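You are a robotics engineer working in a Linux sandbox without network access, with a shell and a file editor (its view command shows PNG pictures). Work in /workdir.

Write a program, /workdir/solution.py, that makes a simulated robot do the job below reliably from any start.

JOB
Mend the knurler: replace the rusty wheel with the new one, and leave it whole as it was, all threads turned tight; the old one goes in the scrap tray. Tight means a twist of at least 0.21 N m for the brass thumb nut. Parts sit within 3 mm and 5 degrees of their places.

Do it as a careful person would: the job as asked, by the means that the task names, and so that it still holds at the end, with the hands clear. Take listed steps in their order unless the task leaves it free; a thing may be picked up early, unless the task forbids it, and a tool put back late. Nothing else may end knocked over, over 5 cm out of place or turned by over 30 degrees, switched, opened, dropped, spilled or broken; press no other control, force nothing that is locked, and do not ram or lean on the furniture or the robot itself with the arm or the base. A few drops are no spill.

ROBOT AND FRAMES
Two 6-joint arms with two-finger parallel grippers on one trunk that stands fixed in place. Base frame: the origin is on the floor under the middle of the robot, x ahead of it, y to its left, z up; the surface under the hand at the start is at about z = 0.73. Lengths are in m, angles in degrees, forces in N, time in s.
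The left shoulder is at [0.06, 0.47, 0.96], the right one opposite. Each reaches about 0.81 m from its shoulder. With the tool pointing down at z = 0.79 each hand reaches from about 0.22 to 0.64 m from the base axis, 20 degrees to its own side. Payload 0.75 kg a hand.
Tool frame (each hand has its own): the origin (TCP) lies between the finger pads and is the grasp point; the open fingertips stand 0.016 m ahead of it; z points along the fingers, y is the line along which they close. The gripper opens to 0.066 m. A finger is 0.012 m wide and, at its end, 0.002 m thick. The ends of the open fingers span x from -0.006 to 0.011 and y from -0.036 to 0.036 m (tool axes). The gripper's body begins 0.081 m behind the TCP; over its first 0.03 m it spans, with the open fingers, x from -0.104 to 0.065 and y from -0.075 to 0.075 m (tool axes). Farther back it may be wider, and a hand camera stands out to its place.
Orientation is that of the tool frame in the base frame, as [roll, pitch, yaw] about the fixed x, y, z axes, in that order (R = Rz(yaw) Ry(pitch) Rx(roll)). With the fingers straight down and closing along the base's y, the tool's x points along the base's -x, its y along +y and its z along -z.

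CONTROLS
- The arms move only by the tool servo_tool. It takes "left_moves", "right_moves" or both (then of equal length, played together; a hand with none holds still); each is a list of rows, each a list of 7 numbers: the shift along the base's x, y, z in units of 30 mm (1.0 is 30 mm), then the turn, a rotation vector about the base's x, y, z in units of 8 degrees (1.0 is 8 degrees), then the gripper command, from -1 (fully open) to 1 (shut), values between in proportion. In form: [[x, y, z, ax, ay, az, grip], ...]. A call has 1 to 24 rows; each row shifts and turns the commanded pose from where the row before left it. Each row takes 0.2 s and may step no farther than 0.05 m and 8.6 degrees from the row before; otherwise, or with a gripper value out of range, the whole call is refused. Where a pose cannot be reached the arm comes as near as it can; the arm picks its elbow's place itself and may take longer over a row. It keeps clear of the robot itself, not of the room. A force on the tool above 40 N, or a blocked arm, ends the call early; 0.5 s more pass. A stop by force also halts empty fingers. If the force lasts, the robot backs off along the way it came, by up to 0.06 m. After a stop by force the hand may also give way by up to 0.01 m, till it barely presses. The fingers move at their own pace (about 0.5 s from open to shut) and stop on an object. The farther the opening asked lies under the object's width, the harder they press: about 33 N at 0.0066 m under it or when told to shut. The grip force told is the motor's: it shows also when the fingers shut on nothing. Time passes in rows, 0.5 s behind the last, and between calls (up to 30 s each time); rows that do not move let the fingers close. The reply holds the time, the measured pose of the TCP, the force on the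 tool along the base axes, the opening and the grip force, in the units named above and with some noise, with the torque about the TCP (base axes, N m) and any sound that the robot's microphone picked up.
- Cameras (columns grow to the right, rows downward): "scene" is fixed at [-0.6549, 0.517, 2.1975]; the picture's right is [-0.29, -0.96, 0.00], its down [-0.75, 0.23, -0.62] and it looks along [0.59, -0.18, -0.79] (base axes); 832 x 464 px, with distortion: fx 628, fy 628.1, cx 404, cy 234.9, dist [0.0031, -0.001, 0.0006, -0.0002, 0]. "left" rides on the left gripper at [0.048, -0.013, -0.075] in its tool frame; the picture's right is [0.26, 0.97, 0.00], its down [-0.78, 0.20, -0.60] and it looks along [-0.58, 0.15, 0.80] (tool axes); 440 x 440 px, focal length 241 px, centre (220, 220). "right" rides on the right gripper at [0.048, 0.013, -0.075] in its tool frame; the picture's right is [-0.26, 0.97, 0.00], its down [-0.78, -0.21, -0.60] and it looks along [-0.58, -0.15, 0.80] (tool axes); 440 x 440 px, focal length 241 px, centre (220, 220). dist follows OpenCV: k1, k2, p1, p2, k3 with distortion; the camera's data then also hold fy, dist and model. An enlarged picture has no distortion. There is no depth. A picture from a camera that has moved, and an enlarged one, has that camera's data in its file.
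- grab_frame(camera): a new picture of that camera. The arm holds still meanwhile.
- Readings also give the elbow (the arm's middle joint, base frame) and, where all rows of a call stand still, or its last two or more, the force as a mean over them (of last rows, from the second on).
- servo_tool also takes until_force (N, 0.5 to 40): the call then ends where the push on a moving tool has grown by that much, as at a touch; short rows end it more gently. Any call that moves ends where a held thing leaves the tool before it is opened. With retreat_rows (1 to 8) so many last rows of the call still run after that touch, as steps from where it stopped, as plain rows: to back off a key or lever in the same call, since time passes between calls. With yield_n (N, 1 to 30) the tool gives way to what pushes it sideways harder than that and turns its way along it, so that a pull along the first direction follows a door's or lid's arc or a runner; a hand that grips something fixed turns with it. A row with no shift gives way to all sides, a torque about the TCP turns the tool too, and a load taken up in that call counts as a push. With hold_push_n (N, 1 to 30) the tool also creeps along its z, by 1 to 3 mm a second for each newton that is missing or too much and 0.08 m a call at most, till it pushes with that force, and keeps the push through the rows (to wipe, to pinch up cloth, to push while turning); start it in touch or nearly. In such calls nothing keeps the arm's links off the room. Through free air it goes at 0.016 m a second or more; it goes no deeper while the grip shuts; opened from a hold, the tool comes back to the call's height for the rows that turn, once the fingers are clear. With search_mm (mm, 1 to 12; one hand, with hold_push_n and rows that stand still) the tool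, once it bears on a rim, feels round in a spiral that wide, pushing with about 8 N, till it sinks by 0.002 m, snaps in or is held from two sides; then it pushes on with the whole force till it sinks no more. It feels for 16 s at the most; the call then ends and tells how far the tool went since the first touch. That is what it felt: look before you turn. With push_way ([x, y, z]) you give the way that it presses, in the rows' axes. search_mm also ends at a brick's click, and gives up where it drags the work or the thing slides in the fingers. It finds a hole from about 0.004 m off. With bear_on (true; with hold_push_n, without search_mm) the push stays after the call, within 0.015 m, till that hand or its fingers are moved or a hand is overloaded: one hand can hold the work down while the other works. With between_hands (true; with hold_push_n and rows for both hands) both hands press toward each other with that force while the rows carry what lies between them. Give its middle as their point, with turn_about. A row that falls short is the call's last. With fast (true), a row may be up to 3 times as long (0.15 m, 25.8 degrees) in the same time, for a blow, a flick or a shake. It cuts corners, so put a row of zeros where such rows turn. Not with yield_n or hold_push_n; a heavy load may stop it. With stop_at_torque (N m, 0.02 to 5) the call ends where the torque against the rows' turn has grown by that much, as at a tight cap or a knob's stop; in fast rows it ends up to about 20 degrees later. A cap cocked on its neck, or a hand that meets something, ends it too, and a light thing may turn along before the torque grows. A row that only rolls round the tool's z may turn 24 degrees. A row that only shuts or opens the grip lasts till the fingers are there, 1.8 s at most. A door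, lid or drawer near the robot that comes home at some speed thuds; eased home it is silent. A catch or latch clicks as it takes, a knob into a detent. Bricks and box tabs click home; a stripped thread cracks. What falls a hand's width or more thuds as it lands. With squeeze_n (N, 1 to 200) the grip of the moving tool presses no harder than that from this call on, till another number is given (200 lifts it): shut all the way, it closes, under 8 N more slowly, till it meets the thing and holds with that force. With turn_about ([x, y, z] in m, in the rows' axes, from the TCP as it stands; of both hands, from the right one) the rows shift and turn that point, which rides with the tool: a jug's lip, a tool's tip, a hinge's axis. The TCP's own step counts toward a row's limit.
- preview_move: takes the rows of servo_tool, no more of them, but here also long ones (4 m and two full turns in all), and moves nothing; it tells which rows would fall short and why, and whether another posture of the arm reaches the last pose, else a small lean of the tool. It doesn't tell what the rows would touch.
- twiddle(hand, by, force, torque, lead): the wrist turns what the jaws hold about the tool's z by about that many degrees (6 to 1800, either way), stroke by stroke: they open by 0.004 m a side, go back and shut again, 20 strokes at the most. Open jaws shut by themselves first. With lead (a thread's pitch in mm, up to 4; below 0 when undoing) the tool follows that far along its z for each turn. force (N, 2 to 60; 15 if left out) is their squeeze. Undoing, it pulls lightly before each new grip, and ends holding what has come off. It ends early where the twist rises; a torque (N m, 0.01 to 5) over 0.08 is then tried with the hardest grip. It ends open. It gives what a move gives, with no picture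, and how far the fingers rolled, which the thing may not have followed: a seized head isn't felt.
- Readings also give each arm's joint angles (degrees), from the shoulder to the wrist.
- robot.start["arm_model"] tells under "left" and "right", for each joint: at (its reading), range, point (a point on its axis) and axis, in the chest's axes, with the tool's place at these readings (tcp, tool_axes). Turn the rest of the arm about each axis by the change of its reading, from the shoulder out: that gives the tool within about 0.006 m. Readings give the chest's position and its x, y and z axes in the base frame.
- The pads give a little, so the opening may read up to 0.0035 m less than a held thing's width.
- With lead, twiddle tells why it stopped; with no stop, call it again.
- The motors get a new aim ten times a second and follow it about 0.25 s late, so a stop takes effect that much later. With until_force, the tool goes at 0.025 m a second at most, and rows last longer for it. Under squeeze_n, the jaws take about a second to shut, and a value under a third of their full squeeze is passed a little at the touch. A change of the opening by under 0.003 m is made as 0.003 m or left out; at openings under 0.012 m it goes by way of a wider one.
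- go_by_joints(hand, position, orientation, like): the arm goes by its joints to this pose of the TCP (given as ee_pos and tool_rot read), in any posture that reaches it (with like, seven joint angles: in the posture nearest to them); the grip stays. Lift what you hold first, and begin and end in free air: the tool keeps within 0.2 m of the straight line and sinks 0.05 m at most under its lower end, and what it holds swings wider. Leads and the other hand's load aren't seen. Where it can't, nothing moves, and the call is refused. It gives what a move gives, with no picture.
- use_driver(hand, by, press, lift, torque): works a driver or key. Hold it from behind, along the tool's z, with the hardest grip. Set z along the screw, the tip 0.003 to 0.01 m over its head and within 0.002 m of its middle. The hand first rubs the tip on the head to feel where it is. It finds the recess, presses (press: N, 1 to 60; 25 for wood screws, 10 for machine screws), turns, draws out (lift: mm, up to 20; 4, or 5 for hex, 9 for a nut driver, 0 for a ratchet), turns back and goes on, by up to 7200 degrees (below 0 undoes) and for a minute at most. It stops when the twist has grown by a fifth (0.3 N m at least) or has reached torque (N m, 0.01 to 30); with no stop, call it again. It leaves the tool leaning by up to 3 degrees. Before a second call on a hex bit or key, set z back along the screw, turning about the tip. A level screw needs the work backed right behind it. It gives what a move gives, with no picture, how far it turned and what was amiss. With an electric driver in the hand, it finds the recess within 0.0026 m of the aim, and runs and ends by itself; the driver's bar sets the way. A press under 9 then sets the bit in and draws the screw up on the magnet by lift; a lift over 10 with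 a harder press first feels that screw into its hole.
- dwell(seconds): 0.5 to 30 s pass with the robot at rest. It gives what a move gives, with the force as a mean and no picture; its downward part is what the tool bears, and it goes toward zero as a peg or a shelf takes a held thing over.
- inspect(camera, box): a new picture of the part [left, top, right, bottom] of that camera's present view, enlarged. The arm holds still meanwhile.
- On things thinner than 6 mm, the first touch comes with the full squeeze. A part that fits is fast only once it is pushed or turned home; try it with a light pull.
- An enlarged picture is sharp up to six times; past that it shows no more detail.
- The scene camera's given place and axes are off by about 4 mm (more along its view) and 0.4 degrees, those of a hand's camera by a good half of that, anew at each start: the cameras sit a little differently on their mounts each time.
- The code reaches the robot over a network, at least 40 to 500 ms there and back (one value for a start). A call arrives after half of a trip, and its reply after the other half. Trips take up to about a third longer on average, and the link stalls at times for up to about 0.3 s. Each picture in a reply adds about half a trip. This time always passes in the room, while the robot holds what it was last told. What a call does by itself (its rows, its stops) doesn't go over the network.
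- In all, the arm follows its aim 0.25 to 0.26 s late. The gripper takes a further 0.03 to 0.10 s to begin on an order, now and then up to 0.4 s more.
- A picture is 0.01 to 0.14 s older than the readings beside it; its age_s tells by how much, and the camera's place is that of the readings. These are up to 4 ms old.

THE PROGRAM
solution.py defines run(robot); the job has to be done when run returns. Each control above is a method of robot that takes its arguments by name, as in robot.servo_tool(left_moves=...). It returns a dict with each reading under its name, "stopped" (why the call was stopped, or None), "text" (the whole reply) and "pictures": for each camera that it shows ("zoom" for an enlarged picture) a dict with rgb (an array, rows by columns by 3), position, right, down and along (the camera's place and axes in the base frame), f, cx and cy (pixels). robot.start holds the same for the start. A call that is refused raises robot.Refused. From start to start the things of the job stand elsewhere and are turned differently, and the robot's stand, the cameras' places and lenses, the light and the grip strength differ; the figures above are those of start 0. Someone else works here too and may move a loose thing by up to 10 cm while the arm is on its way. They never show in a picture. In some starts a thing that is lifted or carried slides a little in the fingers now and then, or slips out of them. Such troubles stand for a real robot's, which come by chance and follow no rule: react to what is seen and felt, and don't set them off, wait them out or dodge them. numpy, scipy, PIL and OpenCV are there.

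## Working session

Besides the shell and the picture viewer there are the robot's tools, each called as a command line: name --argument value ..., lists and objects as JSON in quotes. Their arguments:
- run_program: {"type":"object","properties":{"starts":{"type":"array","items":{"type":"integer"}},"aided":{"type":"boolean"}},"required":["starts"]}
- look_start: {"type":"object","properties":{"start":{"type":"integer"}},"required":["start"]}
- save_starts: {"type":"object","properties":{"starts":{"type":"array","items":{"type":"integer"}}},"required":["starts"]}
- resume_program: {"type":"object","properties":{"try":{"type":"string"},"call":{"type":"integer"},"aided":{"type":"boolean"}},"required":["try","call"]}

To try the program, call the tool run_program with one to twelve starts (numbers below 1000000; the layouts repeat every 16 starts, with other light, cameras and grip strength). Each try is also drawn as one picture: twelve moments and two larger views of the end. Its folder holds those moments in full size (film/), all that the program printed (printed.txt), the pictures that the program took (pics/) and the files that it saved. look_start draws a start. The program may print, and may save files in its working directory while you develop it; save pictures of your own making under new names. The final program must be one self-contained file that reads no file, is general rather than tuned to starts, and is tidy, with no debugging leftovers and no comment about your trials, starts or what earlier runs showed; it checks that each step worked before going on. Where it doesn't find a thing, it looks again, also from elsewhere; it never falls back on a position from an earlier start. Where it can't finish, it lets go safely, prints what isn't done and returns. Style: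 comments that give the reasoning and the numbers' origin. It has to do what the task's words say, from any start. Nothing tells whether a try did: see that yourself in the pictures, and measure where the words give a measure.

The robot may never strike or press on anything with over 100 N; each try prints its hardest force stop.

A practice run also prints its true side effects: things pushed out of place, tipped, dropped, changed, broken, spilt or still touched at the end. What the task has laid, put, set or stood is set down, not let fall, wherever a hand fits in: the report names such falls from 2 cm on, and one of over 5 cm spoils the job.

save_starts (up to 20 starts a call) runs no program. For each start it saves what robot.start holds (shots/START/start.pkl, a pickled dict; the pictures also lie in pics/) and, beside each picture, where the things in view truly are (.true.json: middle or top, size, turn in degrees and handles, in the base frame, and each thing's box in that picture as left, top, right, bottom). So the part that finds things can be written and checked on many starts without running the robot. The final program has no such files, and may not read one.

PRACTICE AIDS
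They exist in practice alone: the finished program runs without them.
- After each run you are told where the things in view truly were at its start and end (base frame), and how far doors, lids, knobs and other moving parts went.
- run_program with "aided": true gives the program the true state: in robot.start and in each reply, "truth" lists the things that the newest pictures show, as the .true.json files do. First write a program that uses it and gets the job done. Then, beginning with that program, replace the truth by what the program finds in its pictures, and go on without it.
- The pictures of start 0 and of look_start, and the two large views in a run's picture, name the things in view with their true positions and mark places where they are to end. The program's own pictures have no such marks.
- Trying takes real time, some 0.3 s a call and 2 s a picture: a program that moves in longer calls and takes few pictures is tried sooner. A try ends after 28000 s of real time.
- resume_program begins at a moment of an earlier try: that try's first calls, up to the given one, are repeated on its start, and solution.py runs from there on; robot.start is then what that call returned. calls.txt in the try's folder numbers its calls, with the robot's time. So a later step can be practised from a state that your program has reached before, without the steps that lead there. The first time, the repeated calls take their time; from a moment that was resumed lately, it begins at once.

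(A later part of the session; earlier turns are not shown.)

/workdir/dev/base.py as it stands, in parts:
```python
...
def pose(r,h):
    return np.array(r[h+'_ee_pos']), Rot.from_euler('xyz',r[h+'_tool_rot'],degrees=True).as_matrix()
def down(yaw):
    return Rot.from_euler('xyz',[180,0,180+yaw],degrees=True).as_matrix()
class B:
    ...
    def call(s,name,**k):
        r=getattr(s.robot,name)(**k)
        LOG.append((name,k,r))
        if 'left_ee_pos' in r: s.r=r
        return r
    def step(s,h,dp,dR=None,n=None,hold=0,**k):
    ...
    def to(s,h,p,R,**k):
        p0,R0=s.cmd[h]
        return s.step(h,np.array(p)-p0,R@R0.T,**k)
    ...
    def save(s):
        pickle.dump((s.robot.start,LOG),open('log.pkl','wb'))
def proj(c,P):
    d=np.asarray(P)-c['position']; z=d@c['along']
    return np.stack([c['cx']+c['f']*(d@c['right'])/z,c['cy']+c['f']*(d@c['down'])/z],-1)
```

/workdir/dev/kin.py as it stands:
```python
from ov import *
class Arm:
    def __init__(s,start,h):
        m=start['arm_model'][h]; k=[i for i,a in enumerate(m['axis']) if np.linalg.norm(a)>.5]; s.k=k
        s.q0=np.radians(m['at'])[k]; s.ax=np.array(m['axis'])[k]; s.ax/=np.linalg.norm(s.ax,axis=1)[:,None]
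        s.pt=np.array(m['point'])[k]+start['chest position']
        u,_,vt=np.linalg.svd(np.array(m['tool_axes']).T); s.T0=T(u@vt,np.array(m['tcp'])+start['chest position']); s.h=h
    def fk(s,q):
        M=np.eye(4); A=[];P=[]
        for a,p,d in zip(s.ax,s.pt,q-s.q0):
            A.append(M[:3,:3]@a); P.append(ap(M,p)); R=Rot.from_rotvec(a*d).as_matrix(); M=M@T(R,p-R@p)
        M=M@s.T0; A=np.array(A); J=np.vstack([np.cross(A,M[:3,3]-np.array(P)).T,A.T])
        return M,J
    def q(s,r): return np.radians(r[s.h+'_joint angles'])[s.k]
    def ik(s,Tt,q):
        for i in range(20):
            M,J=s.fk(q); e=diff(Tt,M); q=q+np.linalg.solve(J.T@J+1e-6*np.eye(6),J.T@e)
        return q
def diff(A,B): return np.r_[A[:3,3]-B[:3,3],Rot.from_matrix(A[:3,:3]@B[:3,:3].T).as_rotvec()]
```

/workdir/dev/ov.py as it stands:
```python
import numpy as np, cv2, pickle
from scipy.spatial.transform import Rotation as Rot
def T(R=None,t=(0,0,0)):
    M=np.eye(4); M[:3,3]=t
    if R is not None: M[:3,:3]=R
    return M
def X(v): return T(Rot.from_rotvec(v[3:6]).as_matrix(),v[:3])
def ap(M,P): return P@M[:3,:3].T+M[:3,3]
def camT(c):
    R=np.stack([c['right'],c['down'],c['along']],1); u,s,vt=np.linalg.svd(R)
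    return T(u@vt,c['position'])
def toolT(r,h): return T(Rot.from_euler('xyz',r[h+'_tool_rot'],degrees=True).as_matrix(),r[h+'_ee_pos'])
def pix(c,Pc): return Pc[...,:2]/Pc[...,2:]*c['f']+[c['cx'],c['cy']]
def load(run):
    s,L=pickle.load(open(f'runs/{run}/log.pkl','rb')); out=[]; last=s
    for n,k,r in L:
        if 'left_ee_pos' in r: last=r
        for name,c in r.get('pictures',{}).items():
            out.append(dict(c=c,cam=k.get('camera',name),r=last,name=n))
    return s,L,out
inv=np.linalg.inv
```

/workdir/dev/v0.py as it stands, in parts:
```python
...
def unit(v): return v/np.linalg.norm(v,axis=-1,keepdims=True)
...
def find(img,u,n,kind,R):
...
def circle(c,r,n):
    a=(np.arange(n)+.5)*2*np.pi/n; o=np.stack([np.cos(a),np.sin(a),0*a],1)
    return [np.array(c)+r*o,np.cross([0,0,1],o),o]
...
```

```bash
cd /workdir; cat > t5.py <<'E'
import sys; sys.path.insert(0,'dev')
from kin import *
np.set_printoptions(suppress=True,linewidth=200,precision=2)
run='003_start9'
s,L,S=load(run); h='right'; a=Arm(s,h); cmd=toolT(s,h); D=[];TA=[];Q=[];C=[]
for n,k,r in L:
    if n!='servo_tool': continue
    for row in k[h+'_moves']:
        cmd=T(Rot.from_rotvec(np.array(row[3:6])*8,degrees=True).as_matrix()@cmd[:3,:3],cmd[:3,3]+np.array(row[:3])*.03)
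    q=a.ik(toolT(r,h),a.q(r)); c=a.ik(cmd,q); J=a.fk(q)[1]
    D.append(np.degrees(q-c)); TA.append(J.T@np.r_[r[h+'_wrist_force'],r[h+'_torque']]); Q.append(np.degrees(q)); C.append(np.degrees(c))
D=np.array(D);TA=np.array(TA);Q=np.array(Q);C=np.array(C)
A=np.c_[D,np.ones(len(D))]
co=np.linalg.lstsq(A,TA,rcond=None)[0]; print(co.T); print((TA-A@co).std(0),TA.std(0))
from PIL import Image
W=np.full((900,1500,3),255,np.uint8)
for j in range(6):
    x0,y0=(j%3)*500+250,(j//3)*450+225
    for arr,col in((Q[3:,j]-Q[3:,j].mean(),(255,0,0)),(C[3:,j]-C[3:,j].mean(),(0,0,255)),(TA[3:,j]/(3 if j<3 else .5),(0,160,0))):
        cv2.polylines(W,[np.int32(np.c_[x0-240+np.arange(len(arr))*8.5,y0-arr*150])],False,col,1,cv2.LINE_AA)
Image.fromarray(W).save('pics/m.png')
E
python3 t5.py
```

```text
[[ 0.21 -0.1   0.09  0.53  0.02  0.14 -0.25]
 [ 3.42  0.73  2.43 -0.61  1.68 -3.27 -2.46]
 [ 9.57 -0.57  4.46 -2.81  3.74 -9.64 -5.43]
 [ 0.04 -0.03  0.01  0.24 -0.04  0.27 -0.05]
 [ 5.65 -0.79  2.4  -1.82  2.35 -5.78 -2.96]
 [ 0.13  0.01  0.02 -0.04  0.06  0.08  0.07]]
[0.2  0.3  0.49 0.07 0.3  0.02] [0.22 0.71 1.46 0.09 0.92 0.05]
```

View /workdir/pics/m.png

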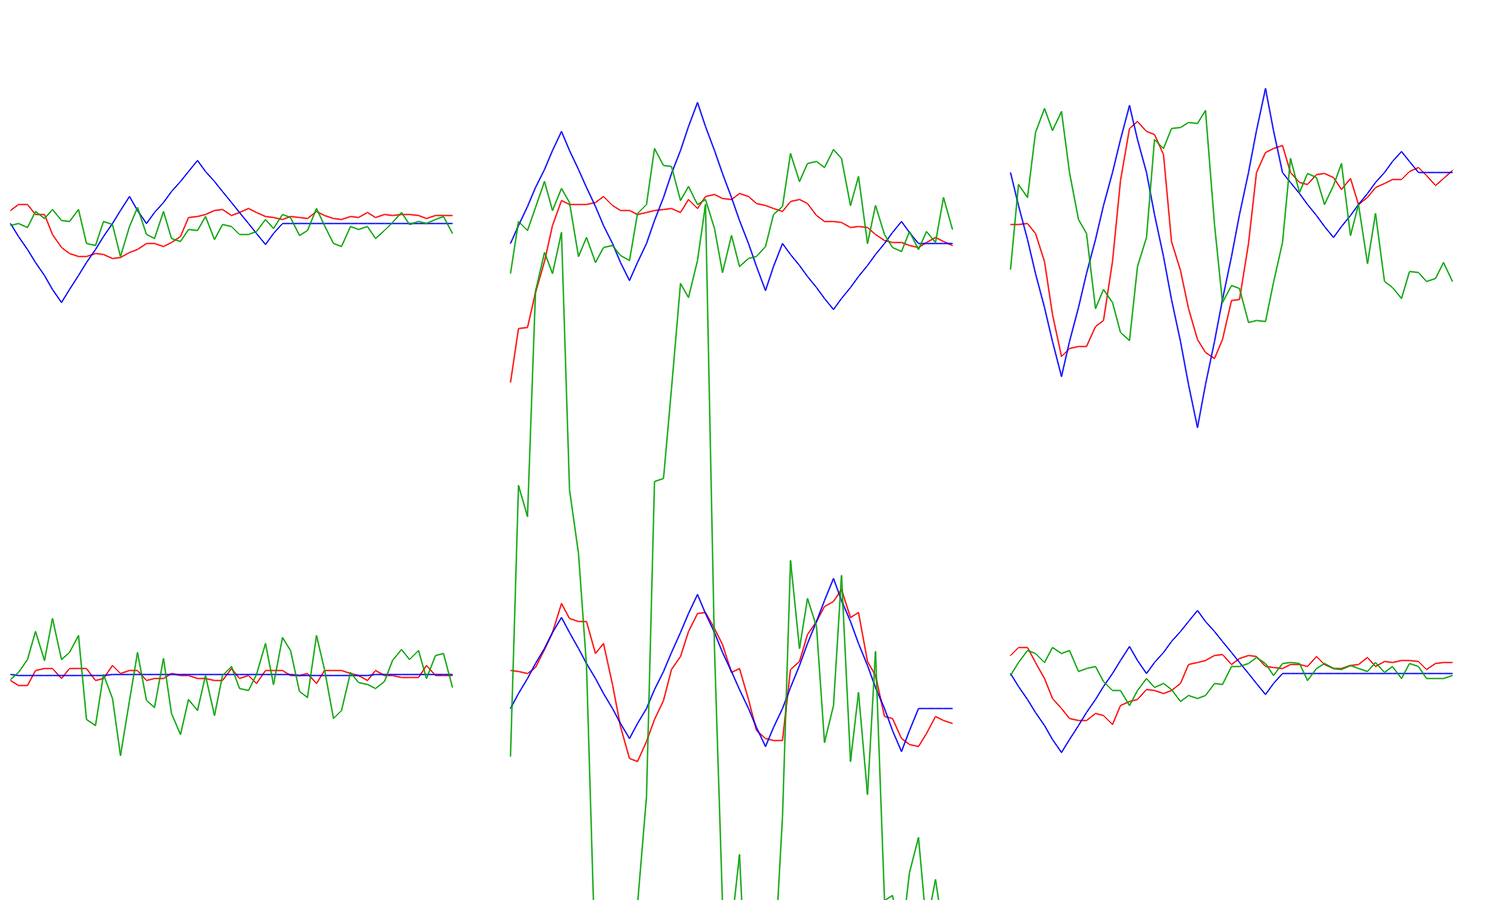

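```bash
cd /workdir; (cat dev/base.py; cat dev/ov.py; grep -v '^from ov' dev/kin.py; cat <<'E'
def run(robot):
    b=B(robot)
    Tr={t['name']:t for t in robot.start['truth'] if 'centre' in t}
    K=np.array(Tr['yellow bridge']['centre']); b.marks=[]
    try:
        b.to('left',[0.25,0.40,1.0],down(0))
        for h,sg in(('right',-1),('left',1)):
            a=Arm(robot.start,h)
            b.to(h,[K[0],K[1]+sg*.058,.93],down(0))
            b.to(h,[K[0],K[1]+sg*.058,.87],down(0))
            for i in range(6): b.call('dwell',seconds=1)
            c=a.ik(T(b.cmd[h][1],b.cmd[h][0]),a.q(b.r))
            for d in [1]*6+[-1]*12+[1]*12+[-1]*6:
                c=c+np.radians(d*.33)*np.array([1,1,-1,1,1,1]); M=a.fk(c)[0]
                b.to(h,M[:3,3],M[:3,:3])
            b.to(h,[0.25,sg*0.40,1.0],down(0))
    finally: b.save()
E
) > solution.py
```

```text
(no output)
```

run_program --starts '[6,2]' --aided true

```text
start 6: the program ran to its end; ended at 106 s after 91 calls; force stops 0; side effects: none; picture: runs/005_start6/film.png
truly, at the start (base frame, m): new wheel middle [0.376, 0.114, 0.741], turned -60.0 degrees; yellow bridge middle [0.377, -0.015, 0.786], turned -90.0 degrees; brass thumb nut middle [0.377, 0.043, 0.799], turned -90.0 degrees; brass thumb nut middle [0.377, -0.073, 0.799], turned -90.0 degrees; rusty wheel middle [0.377, -0.015, 0.769], turned -90.0 degrees; scrap tray top [0.388, -0.178, 0.734], turned 106.0 degrees; scrap tray middle [0.388, -0.178, 0.745], turned -74.0 degrees; stirrers middle [0.262, 0.29, 0.738], turned -6.0 degrees; black lids middle [0.387, 0.29, 0.738], turned -90.0 degrees; leaflet middle [0.668, -0.019, 0.863], turned -87.0 degrees; sample box right side middle [0.358, 0.38, 0.731],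 turned to 0.0 degrees (shut 90.0, open 0.0); sample box right front ear middle [0.256, 0.38, 0.731], turned to -0.0 degrees (shut 90.0, open 0.0); sample box right back ear middle [0.458, 0.38, 0.731], turned to 0.0 degrees (shut 90.0, open 0.0); red plug middle [0.445, -0.458, 0.737], turned 180.0 degrees; yellow plug middle [0.525, -0.458, 0.737], turned 180.0 degrees; blue plug middle [0.405, -0.494, 0.737], turned 180.0 degrees
truly, at the end (base frame, m): new wheel middle [0.376, 0.114, 0.741], turned -60.0 degrees; yellow bridge middle [0.377, -0.015, 0.786], turned -90.0 degrees; brass thumb nut middle [0.377, 0.043, 0.799], turned -90.0 degrees; brass thumb nut middle [0.377, -0.073, 0.799], turned -90.0 degrees; rusty wheel middle [0.377, -0.015, 0.769], turned -90.0 degrees; scrap tray top [0.388, -0.178, 0.734], turned 106.0 degrees; sample box right front ear middle [0.256, 0.38, 0.731], turned to -0.0 degrees (shut 90.0, open 0.0); stirrers middle [0.262, 0.29, 0.738], turned -6.0 degrees; sample box front wall middle [0.258, 0.5, 0.731], turned to -0.0 degrees (shut 90.0, open 0.0); sample box wall top middle [0.231, 0.5, 0.731], turned to -0.0 degrees (shut 90.0, open 0.0); sample box right side middle [0.358, 0.38, 0.731], turned to 0.0 degrees (shut 90.0, open 0.0); sample box inner wall middle [0.205, 0.5, 0.731], turned to 0.0 degrees (shut 90.0, open 0.0); sample box middle [0.358, 0.5, 0.731], turned -90.0 degrees; black lids middle [0.387, 0.29, 0.738], turned -90.0 degrees; blue plug middle [0.405, -0.494, 0.737], turned 180.0 degrees; red plug middle [0.445, -0.458, 0.737], turned 180.0 degrees
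truly, parts that move: sample box right side turns from 90 (shut) to 0 (open) degrees: 0 at the start, 0 to 0 on the way, 0 at the end; sample box right front ear turns from 90 (shut) to 0 (open) degrees: -0 at the start, -0 to -0 on the way, -0 at the end; sample box right back ear turns from 90 (shut) to 0 (open) degrees: 0 at the start, 0 to 0 on the way, 0 at the end; sample box front wall turns from 90 (shut) to 0 (open) degrees: -0 at the start, -0 to -0 on the way, -0 at the end; sample box wall top turns from 90 (shut) to 0 (open) degrees: -0 at the start, -0 to -0 on the way, -0 at the end; sample box inner wall turns from 90 (shut) to 0 (open) degrees: 0 at the start, 0 to 0 on the way, 0 at the end

start 2: the program ran to its end; ended at 111 s after 91 calls; force stops 0; side effects: none; picture: runs/005_start2/film.png
truly, at the start (base frame, m): new wheel middle [0.418, 0.199, 0.741], turned 180.0 degrees; yellow bridge middle [0.427, 0.035, 0.786], turned -90.0 degrees; brass thumb nut middle [0.427, 0.093, 0.799], turned -90.0 degrees; brass thumb nut middle [0.427, -0.023, 0.799], turned -90.0 degrees; rusty wheel middle [0.427, 0.035, 0.769], turned -90.0 degrees; scrap tray top [0.348, -0.128, 0.734], turned -168.0 degrees; scrap tray middle [0.348, -0.128, 0.745], turned 12.0 degrees; black lids middle [0.437, 0.34, 0.738], turned -90.0 degrees; stirrers middle [0.312, 0.34, 0.738], turned -6.0 degrees; sample box right side middle [0.408, 0.43, 0.731], turned to 0.0 degrees (shut 90.0, open 0.0); sample box right back ear middle [0.508, 0.43, 0.731], turned to 0.0 degrees (shut 90.0, open 0.0); sample box right front ear middle [0.306, 0.43, 0.731], turned to -0.0 degrees (shut 90.0, open 0.0); sample box right lid wing middle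 [0.607, 0.44, 0.731], turned to 0.0 degrees (shut 90.0, open 0.0); sample box middle [0.408, 0.55, 0.731], turned -90.0 degrees; sample box back wall middle [0.509, 0.55, 0.731], turned to -0.0 degrees (shut 90.0, open 0.0); sample box front wall middle [0.308, 0.55, 0.731], turned to -0.0 degrees (shut 90.0, open 0.0)
truly, at the end (base frame, m): new wheel middle [0.418, 0.199, 0.741], turned 180.0 degrees; yellow bridge middle [0.427, 0.035, 0.786], turned -90.0 degrees; brass thumb nut middle [0.427, 0.093, 0.799], turned -90.0 degrees; brass thumb nut middle [0.427, -0.023, 0.799], turned -90.0 degrees; rusty wheel middle [0.427, 0.035, 0.769], turned -90.0 degrees; scrap tray top [0.348, -0.128, 0.734], turned -168.0 degrees; stirrers middle [0.312, 0.34, 0.738], turned -6.0 degrees; sample box right front ear middle [0.306, 0.43, 0.731], turned to -0.0 degrees (shut 90.0, open 0.0); sample box inner wall middle [0.255, 0.55, 0.731], turned to 0.0 degrees (shut 90.0, open 0.0); sample box wall top middle [0.281, 0.55, 0.731], turned to -0.0 degrees (shut 90.0, open 0.0); sample box right side middle [0.408, 0.43, 0.731], turned to 0.0 degrees (shut 90.0, open 0.0); sample box front wall middle [0.308, 0.55, 0.731], turned to -0.0 degrees (shut 90.0, open 0.0); black lids middle [0.437, 0.34, 0.738], turned -90.0 degrees; blue plug middle [0.455, -0.444, 0.737], turned 180.0 degrees; sample box middle [0.408, 0.55, 0.731], turned -90.0 degrees; red plug middle [0.495, -0.408, 0.737], turned 180.0 degrees
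truly, parts that move: sample box right side turns from 90 (shut) to 0 (open) degrees: 0 at the start, 0 to 0 on the way, 0 at the end; sample box right back ear turns from 90 (shut) to 0 (open) degrees: 0 at the start, 0 to 0 on the way, 0 at the end; sample box right front ear turns from 90 (shut) to 0 (open) degrees: -0 at the start, -0 to -0 on the way, -0 at the end; sample box right lid wing turns from 90 (shut) to 0 (open) degrees: 0 at the start, 0 to 0 on the way, 0 at the end; sample box back wall turns from 90 (shut) to 0 (open) degrees: -0 at the start, -0 to -0 on the way, -0 at the end; sample box front wall turns from 90 (shut) to 0 (open) degrees: -0 at the start, -0 to -0 on the way, -0 at the end; sample box inner wall turns from 90 (shut) to 0 (open) degrees: 0 at the start, 0 to 0 on the way, 0 at the end; sample box wall top turns from 90 (shut) to 0 (open) degrees: -0 at the start, -0 to -0 on the way, -0 at the end
```

```bash
cd /workdir; cat > t6.py <<'E'
import sys; sys.path.insert(0,'dev')
from kin import *
from PIL import Image
np.set_printoptions(suppress=True,linewidth=200,precision=2)
W=np.full((1000,1500,3),255,np.uint8); row=0
for run in('005_start6','005_start2'):
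    s,L,S=load(run); A={h:Arm(s,h) for h in('left','right')}; cmd={h:toolT(s,h) for h in A}; D={h:[] for h in A}
    for n,k,r in L:
        if n=='servo_tool':
            h='left' if 'left_moves' in k else 'right'
            for rw in k[h+'_moves']:
                cmd[h]=T(Rot.from_rotvec(np.array(rw[3:6])*8,degrees=True).as_matrix()@cmd[h][:3,:3],cmd[h][:3,3]+np.array(rw[:3])*.03)
        a=A[h]; q=a.ik(toolT(r,h),a.q(r)); c=a.ik(cmd[h],q); D[h].append(np.degrees([q,c]))
    for h in A:
        d=np.array(D[h])[-44:-1]; print(run,h,d[0,0],'\n',(d[:7,0]-d[:7,1])[[0,1,2,6]])
        for j in range(6):
            x0,y0=j*250+125,row*250+125; c0=d[0,1,j]
            cv2.line(W,(x0-110,y0+110),(x0+110,y0-110),(200,200,200))
            for g in range(-2,3): cv2.line(W,(x0-110,y0+g*40),(x0+110,y0+g*40),(230,230,230))
            p=np.c_[x0+(d[:,1,j]-c0)*40,y0-(d[:,0,j]-c0)*40]
            cv2.polylines(W,[np.int32(p*16)],False,(255,0,0),1,cv2.LINE_AA,4); cv2.circle(W,tuple(np.int32(p[0])),3,(0,0,255))
        row+=1
Image.fromarray(W).save('pics/m.png')
E
python3 t6.py
```

```text
005_start6 left [53.33 40.6  63.84 -0.13 74.95 53.21] 
 [[-0.08 -0.45 -0.02 -0.17 -0.15 -0.14]
 [-0.09 -0.45  0.28 -0.08 -0.39 -0.17]
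 [-0.06 -0.42  0.32 -0.15 -0.38 -0.12]
 [-0.01 -0.32  0.35 -0.19 -0.29 -0.07]]
005_start6 right [51.24 35.21 73.28 -0.04 70.84 51.  ] 
 [[-0.15 -0.78  0.23 -0.08 -0.15 -0.33]
 [-0.17 -0.78  0.32 -0.08 -0.25 -0.34]
 [-0.12 -0.61  0.27 -0.13 -0.14 -0.28]
 [-0.1  -0.53  0.39 -0.11 -0.2  -0.27]]
005_start2 left [45.48 39.04 67.43 -0.12 72.84 45.47] 
 [[-0.27 -0.73  1.18 -0.15 -1.16 -0.23]
 [-0.24 -0.57  1.08 -0.23 -1.14 -0.18]
 [-0.25 -0.54  1.13 -0.15 -1.15 -0.21]
 [-0.22 -0.47  1.34 -0.23 -1.22 -0.15]]
005_start2 right [50.69 53.7  39.93  0.06 85.91 50.63] 
 [[ 0.07 -0.86  1.45  0.02 -1.09  0.06]
 [ 0.03 -0.85  1.52  0.09 -1.25  0.02]
 [ 0.07 -0.8   1.53  0.02 -1.23  0.07]
 [ 0.03 -0.71  1.59  0.04 -1.25  0.03]]
```

View /workdir/pics/m.png

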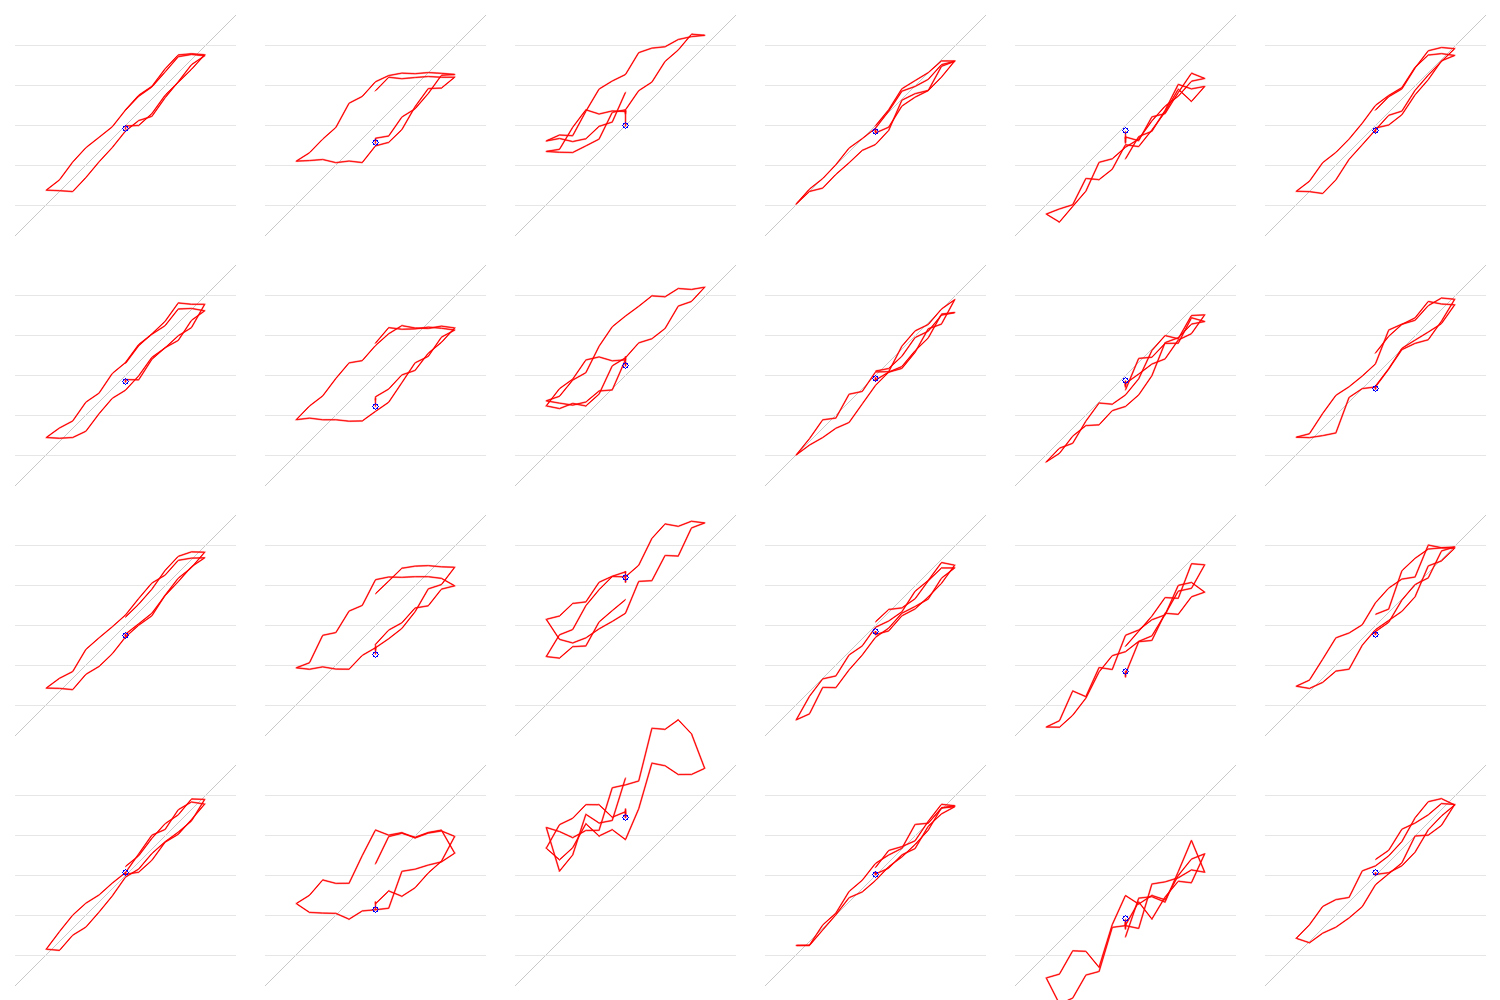

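```bash
cd /workdir; (cat dev/base.py; cat dev/ov.py; cat <<'E'
def run(robot):
    b=B(robot)
    try:
        for h,sg in(('left',1),('right',-1)): b.to(h,[0.27,sg*0.40,1.0],down(0))
        for h,sg in(('right',-1),('left',1)):
            b.to(h,[0.27,0,0.9],down(0)); b.to(h,[0.27,0,0.82],down(20*sg))
            for g in(-1,-.45,.1,.55):
                b.grip[h]=g; b.step(h,np.zeros(3),hold=3); w=b.r[h+'_width']
                c=b.call('grab_frame',camera=h)['pictures'][h]; Tt=toolT(b.r,h)
                if g in(-1,.1):
                  for s in(-1,1):
                    u=proj(c,ap(Tt,np.array([0,s*w/2,.013]))); l,t=int(u[0]-37),int(u[1]-37)
                    b.call('inspect',camera=h,box=[l,t,l+74,t+74])
            b.grip[h]=-1
            if h=='right':
                c=robot.start['pictures']['scene']; u=proj(c,pose(b.r,h)[0]+[0,0,.08]); l,t=int(u[0]-170),int(max(0,u[1]-100))
                b.call('inspect',camera='scene',box=[l,t,l+340,t+190])
            b.to(h,[0.27,0,0.9],down(0)); b.to(h,[0.27,sg*0.40,1.0],down(0))
    finally: b.save()
E
) > solution.py
```

```text
(no output)
```

run_program --starts '[9,10]'

```text
start 9: the program ran to its end; ended at 47 s after 35 calls; force stops 0; side effects: none; picture: runs/006_start9/film.png
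truly, at the start (base frame, m): new wheel middle [0.312, 0.103, 0.741], turned -13.0 degrees; yellow bridge middle [0.377, -0.015, 0.786], turned -90.0 degrees; brass thumb nut middle [0.377, 0.043, 0.799], turned -90.0 degrees; brass thumb nut middle [0.377, -0.073, 0.799], turned -90.0 degrees; rusty wheel middle [0.377, -0.015, 0.769], turned -90.0 degrees; scrap tray top [0.401, -0.185, 0.734], turned 65.0 degrees; black lids middle [0.387, 0.29, 0.738], turned -90.0 degrees; stirrers middle [0.262, 0.29, 0.738], turned -6.0 degrees; scrap tray middle [0.401, -0.185, 0.745], turned -115.0 degrees; sample box right side middle [0.358, 0.38, 0.731], turned to 0.0 degrees (shut 90.0, open 0.0); sample box right front ear middle [0.256, 0.38, 0.731], turned to -0.0 degrees (shut 90.0, open 0.0); leaflet middle [0.624, 0.013, 0.863], turned -90.0 degrees; sample box right back ear middle [0.458, 0.38, 0.731], turned to 0.0 degrees (shut 90.0, open 0.0); sample box right lid wing middle [0.557, 0.39, 0.731], turned to 0.0 degrees (shut 90.0, open 0.0)
truly, at the end (base frame, m): new wheel middle [0.312, 0.103, 0.741], turned -13.0 degrees; yellow bridge middle [0.377, -0.015, 0.786], turned -90.0 degrees; brass thumb nut middle [0.377, 0.043, 0.799], turned -90.0 degrees; brass thumb nut middle [0.377, -0.073, 0.799], turned -90.0 degrees; rusty wheel middle [0.377, -0.015, 0.769], turned -90.0 degrees; scrap tray top [0.401, -0.185, 0.734], turned 65.0 degrees; stirrers middle [0.262, 0.29, 0.738], turned -6.0 degrees; sample box front wall middle [0.258, 0.5, 0.731], turned to -0.0 degrees (shut 90.0, open 0.0); sample box inner wall middle [0.205, 0.5, 0.731], turned to 0.0 degrees (shut 90.0, open 0.0); black lids middle [0.387, 0.29, 0.738], turned -90.0 degrees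; blue plug middle [0.405, -0.494, 0.737], turned 180.0 degrees; red plug middle [0.445, -0.458, 0.737], turned 180.0 degrees; sample box left front ear middle [0.256, 0.62, 0.731], turned to -0.0 degrees (shut 90.0, open 0.0); black plug middle [0.485, -0.494, 0.737], turned 180.0 degrees; scrap tray middle [0.401, -0.185, 0.745], turned -115.0 degrees; yellow plug middle [0.525, -0.458, 0.737], turned 180.0 degrees
truly, parts that move: sample box right side turns from 90 (shut) to 0 (open) degrees: 0 at the start, 0 to 0 on the way, 0 at the end; sample box right front ear turns from 90 (shut) to 0 (open) degrees: -0 at the start, -0 to -0 on the way, -0 at the end; sample box right back ear turns from 90 (shut) to 0 (open) degrees: 0 at the start, 0 to 0 on the way, 0 at the end; sample box right lid wing turns from 90 (shut) to 0 (open) degrees: 0 at the start, 0 to 0 on the way, 0 at the end; sample box front wall turns from 90 (shut) to 0 (open) degrees: -0 at the start, -0 to -0 on the way, -0 at the end; sample box wall top turns from 90 (shut) to 0 (open) degrees: -0 at the start, -0 to -0 on the way, -0 at the end; sample box inner wall turns from 90 (shut) to 0 (open) degrees: 0 at the start, 0 to 0 on the way, 0 at the end; sample box back wall turns from 90 (shut) to 0 (open) degrees: -0 at the start, -0 to -0 on the way, -0 at the end

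start 10: the program ran to its end; ended at 44 s after 35 calls; force stops 0; side effects: none; picture: runs/006_start10/film.png
truly, at the start (base frame, m): new wheel middle [0.361, 0.036, 0.741], turned 169.0 degrees; yellow bridge middle [0.477, 0.085, 0.786], turned -90.0 degrees; brass thumb nut middle [0.477, 0.143, 0.799], turned -90.0 degrees; brass thumb nut middle [0.477, 0.027, 0.799], turned -90.0 degrees; rusty wheel middle [0.477, 0.085, 0.769], turned -90.0 degrees; scrap tray top [0.515, -0.063, 0.734], turned 107.0 degrees; scrap tray middle [0.515, -0.063, 0.745], turned -73.0 degrees; stirrers middle [0.362, 0.39, 0.738], turned -6.0 degrees; black lids middle [0.487, 0.39, 0.738], turned -90.0 degrees; red plug middle [0.545, -0.358, 0.737], turned 180.0 degrees
truly, at the end (base frame, m): bronze bush middle [0.477, 0.085, 0.751], turned -90.0 degrees; new wheel middle [0.361, 0.036, 0.741], turned 169.0 degrees; yellow bridge middle [0.477, 0.085, 0.786], turned -90.0 degrees; brass thumb nut middle [0.477, 0.143, 0.799], turned -90.0 degrees; brass thumb nut middle [0.477, 0.027, 0.799], turned -90.0 degrees; rusty wheel middle [0.477, 0.085, 0.769], turned -90.0 degrees; scrap tray top [0.515, -0.063, 0.734], turned 107.0 degrees; stirrers middle [0.362, 0.39, 0.738], turned -6.0 degrees; sample box right front ear middle [0.356, 0.48, 0.731], turned to -0.0 degrees (shut 90.0, open 0.0); sample box right side middle [0.458, 0.48, 0.731], turned to 0.0 degrees (shut 90.0, open 0.0); sample box inner wall middle [0.305, 0.6, 0.731], turned to 0.0 degrees (shut 90.0, open 0.0); black lids middle [0.487, 0.39, 0.738], turned -90.0 degrees; sample box wall top middle [0.331, 0.6, 0.731], turned to -0.0 degrees (shut 90.0, open 0.0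); sample box front wall middle [0.358, 0.6, 0.731], turned to -0.0 degrees (shut 90.0, open 0.0); blue plug middle [0.505, -0.394, 0.737], turned 180.0 degrees; sample box middle [0.458, 0.6, 0.731], turned -90.0 degrees
truly, parts that move: sample box right front ear turns from 90 (shut) to 0 (open) degrees: -0 at the start, -0 to -0 on the way, -0 at the end; sample box right side turns from 90 (shut) to 0 (open) degrees: 0 at the start, 0 to 0 on the way, 0 at the end; sample box inner wall turns from 90 (shut) to 0 (open) degrees: 0 at the start, 0 to 0 on the way, 0 at the end; sample box wall top turns from 90 (shut) to 0 (open) degrees: -0 at the start, -0 to -0 on the way, -0 at the end; sample box front wall turns from 90 (shut) to 0 (open) degrees: -0 at the start, -0 to -0 on the way, -0 at the end; sample box right back ear turns from 90 (shut) to 0 (open) degrees: 0 at the start, 0 to 0 on the way, 0 at the end
```

```bash
cd /workdir; cat > t7.py <<'E'
import sys; sys.path.insert(0,'dev')
from ov import *
from PIL import Image
ims=[]
for run in('006_start9','006_start10'):
    s,L,S=load(run)
    for sh in S:
        if sh['name']=='inspect' and sh['cam']!='scene':
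            h=sh['cam']; c=sh['c']; M=inv(camT(c))@toolT(sh['r'],h); w=sh['r'][h+'_width']
            im=np.uint8(255*(c['rgb']/255.)**.6)
            for sg in(-1,1):
                u=pix(c,ap(M,np.array([[.006,sg*w/2,.016],[-.006,sg*w/2,.016],[-.006,sg*(w/2+.002),.016],[.006,sg*(w/2+.002),.016]])))
                cv2.polylines(im,[np.int32(u*16)],True,(0,255,255),1,cv2.LINE_AA,4)
            ims.append(cv2.resize(im,None,fx=.5,fy=.5,interpolation=cv2.INTER_AREA))
Image.fromarray(np.vstack([np.hstack(ims[i:i+8]) for i in(0,8)])).save('pics/m.png')
s,L,S=load('006_start9')
for sh in S:
    if sh['cam']=='scene':
        c=sh['c']; M=inv(camT(c))@toolT(sh['r'],'right'); im=np.uint8(255*(c['rgb']/255.)**.6)
        def box(lo,hi,col):
            P=np.array([[x,y,z] for x in(lo[0],hi[0]) for y in(lo[1],hi[1]) for z in(lo[2],hi[2])]); u=np.int32(pix(c,ap(M,P)))
            for i in range(8):
                for k in(1,2,4):
                    if not i&k: cv2.line(im,tuple(u[i]),tuple(u[i|k]),col,1,cv2.LINE_AA)
        box([-.104,-.075,-.111],[.065,.075,-.081],(255,0,0)); box([-.006,-.036,.015],[.011,.036,.016],(0,255,0))
        Image.fromarray(cv2.resize(im,None,fx=1.5,fy=1.5)).save('pics/m2.png')
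E
python3 t7.py
```

```text
(no output)
```

View /workdir/pics/m.png

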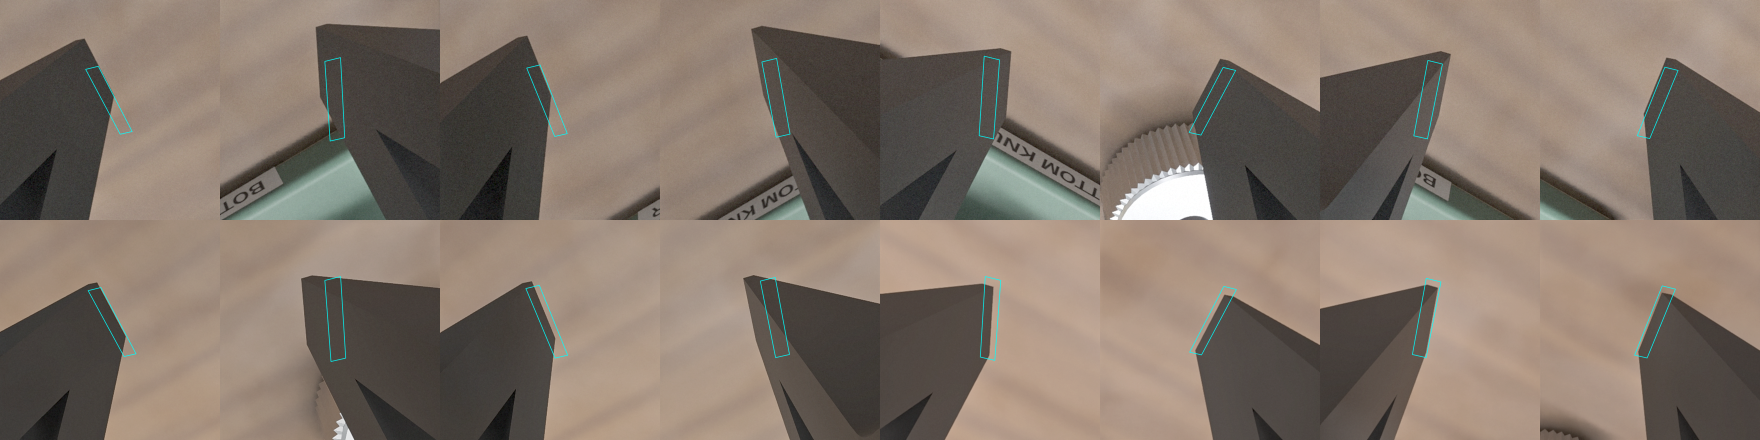

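View /workdir/pics/m2.png

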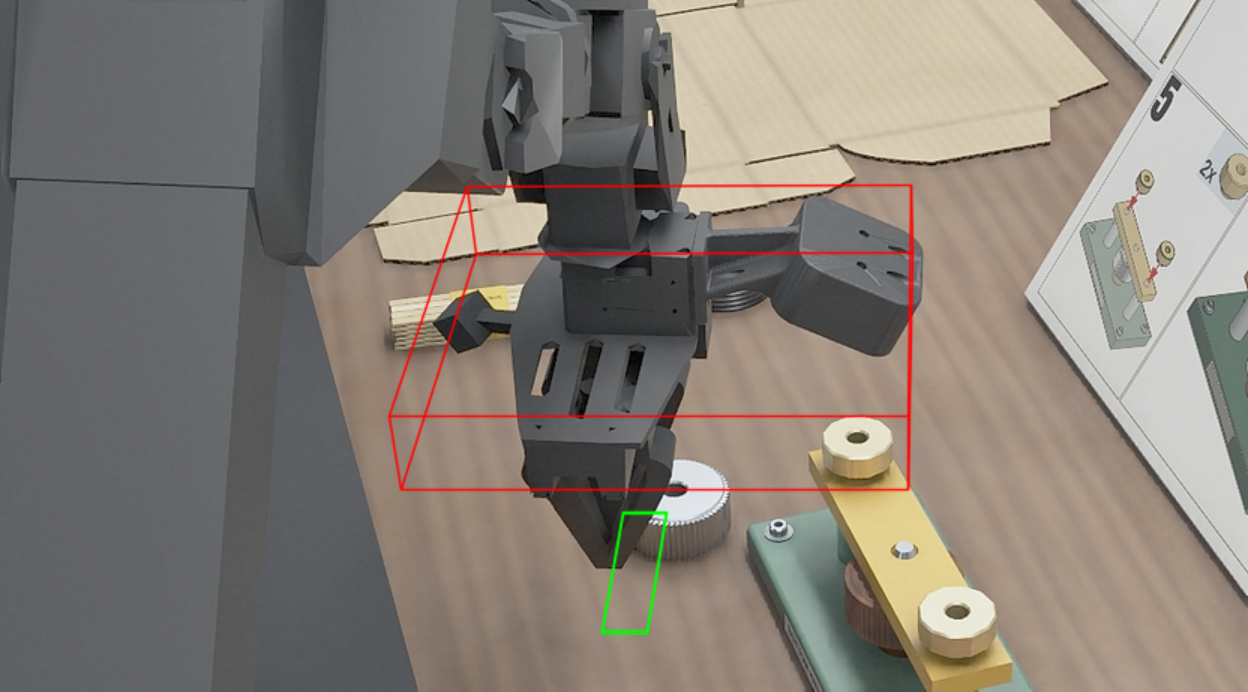

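```bash
cd /workdir; cat > t8.py <<'E'
import sys; sys.path.insert(0,'dev')
from v0 import *
from PIL import Image
np.set_printoptions(suppress=True,linewidth=200,precision=3)
shots=[]
for ri,run in enumerate(('006_start9','006_start10')):
    s,L,S=load(run); k=0
    for sh in S:
        if sh['name']=='inspect' and sh['cam']!='scene':
            h=sh['cam']; c=sh['c']; sh['M']=inv(camT(c))@toolT(sh['r'],h); sh['w']=sh['r'][h+'_width']; sh['sg']=(-1,1)[k%2]; k+=1
            sh['id']=ri*2+(h=='left'); sh['img']=cv2.GaussianBlur(c['rgb'].astype(np.float32),(0,0),1.); shots.append(sh)
# params mm: xa, xb, dy tip, far slope x, far slope y, outer y0, outer slope x, slope y
def lines(g,w,sg):
    s=np.linspace(.1,.9,12)[:,None]; L=np.linspace(1.5,22,30)[:,None]
    A=np.array([g[0],g[2],16]);B=np.array([g[1],g[2],16]); C=np.array([g[0],g[5],16])
    d1=np.array([g[3],g[4],-1]); d2=np.array([g[6],g[7],-1])
    P=np.vstack([A+s*(B-A),B+L*d1,C+L*d2])/1e3; Tn=np.vstack([np.tile(B-A,(12,1)),np.tile(d1,(30,1)),np.tile(d2,(30,1))])
    O=np.vstack([np.tile([0,-1,0],(12,1)),np.tile([-1,-1,0],(30,1)),np.tile([1,1,0],(30,1))])*1.
    P[:,1]+=w/2; f=np.array([1,sg,1]); return P*f,unit(Tn*f),O*f
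g=np.array([5.5,-5,0,-.1,0,1.5,.2,.35]); t=np.zeros((4,3)); t[0]=[4,-2,0]; t[1]=[1.5,-1,0];t[2]=[0,-2,0]
for R in(80,60,40,20,10,5,3):
    A=[]
    for sh in shots:
        P,Tn,O=lines(g,sh['w'],sh['sg']); P=P+t[sh['id']]/1e3; c=sh['c']; M=sh['M']
        u=pix(c,ap(M,P)); tt=unit(pix(c,ap(M,P+1e-4*Tn))-u); n=np.stack([-tt[:,1],tt[:,0]],1); n*=np.sign(((pix(c,ap(M,P+1e-4*O))-u)*n).sum(1))[:,None]
        d,ok=find(sh['img'],u,n,'dark',R); q=u+d[:,None]*n; ok&=(q>3).all(1)&(q<437).all(1); A.append((q,n,ok))
    def res(x):
        r=[(((pix(sh['c'],ap(sh['M'],lines(x[:8],sh['w'],sh['sg'])[0]+x[8:].reshape(4,3)[sh['id']]/1e3))-q)*n).sum(1))[ok] for sh,(q,n,ok) in zip(shots,A)]
        return np.concatenate(r+[x[8:]/2*.3])
    o=least_squares(res,np.r_[g,t.ravel()],loss='cauchy',f_scale=max(.7,R/6)); g=o.x[:8]; t=o.x[8:].reshape(4,3)
print(g,'\n',t,np.median(abs(o.fun)),len(o.fun),[sh['w'] for sh in shots])
ims=[]
for sh in shots:
    im=np.uint8(255*(sh['c']['rgb']/255.)**.6)
    for p in pix(sh['c'],ap(sh['M'],lines(g,sh['w'],sh['sg'])[0]+t[sh['id']]/1e3)): cv2.circle(im,tuple(np.int32(p)),2,(0,255,255),-1)
    ims.append(cv2.resize(im,None,fx=.5,fy=.5,interpolation=cv2.INTER_AREA))
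Image.fromarray(np.vstack([np.hstack(ims[i:i+8]) for i in(0,8)])).save('pics/m.png')
E
python3 t8.py
```

```text
[ 5.989 -3.652 -0.033 -0.358  0.099  2.758  0.228  0.38 ] 
 [[ 3.811 -0.522  1.257]
 [-0.444  0.771  3.327]
 [-1.242 -2.181  3.906]
 [-0.703 -0.095 -1.656]] 0.4414323376451621 826 [0.066, 0.066, 0.0299, 0.0299, 0.066, 0.066, 0.0299, 0.0299, 0.066, 0.066, 0.03, 0.03, 0.066, 0.066, 0.03, 0.03]
```

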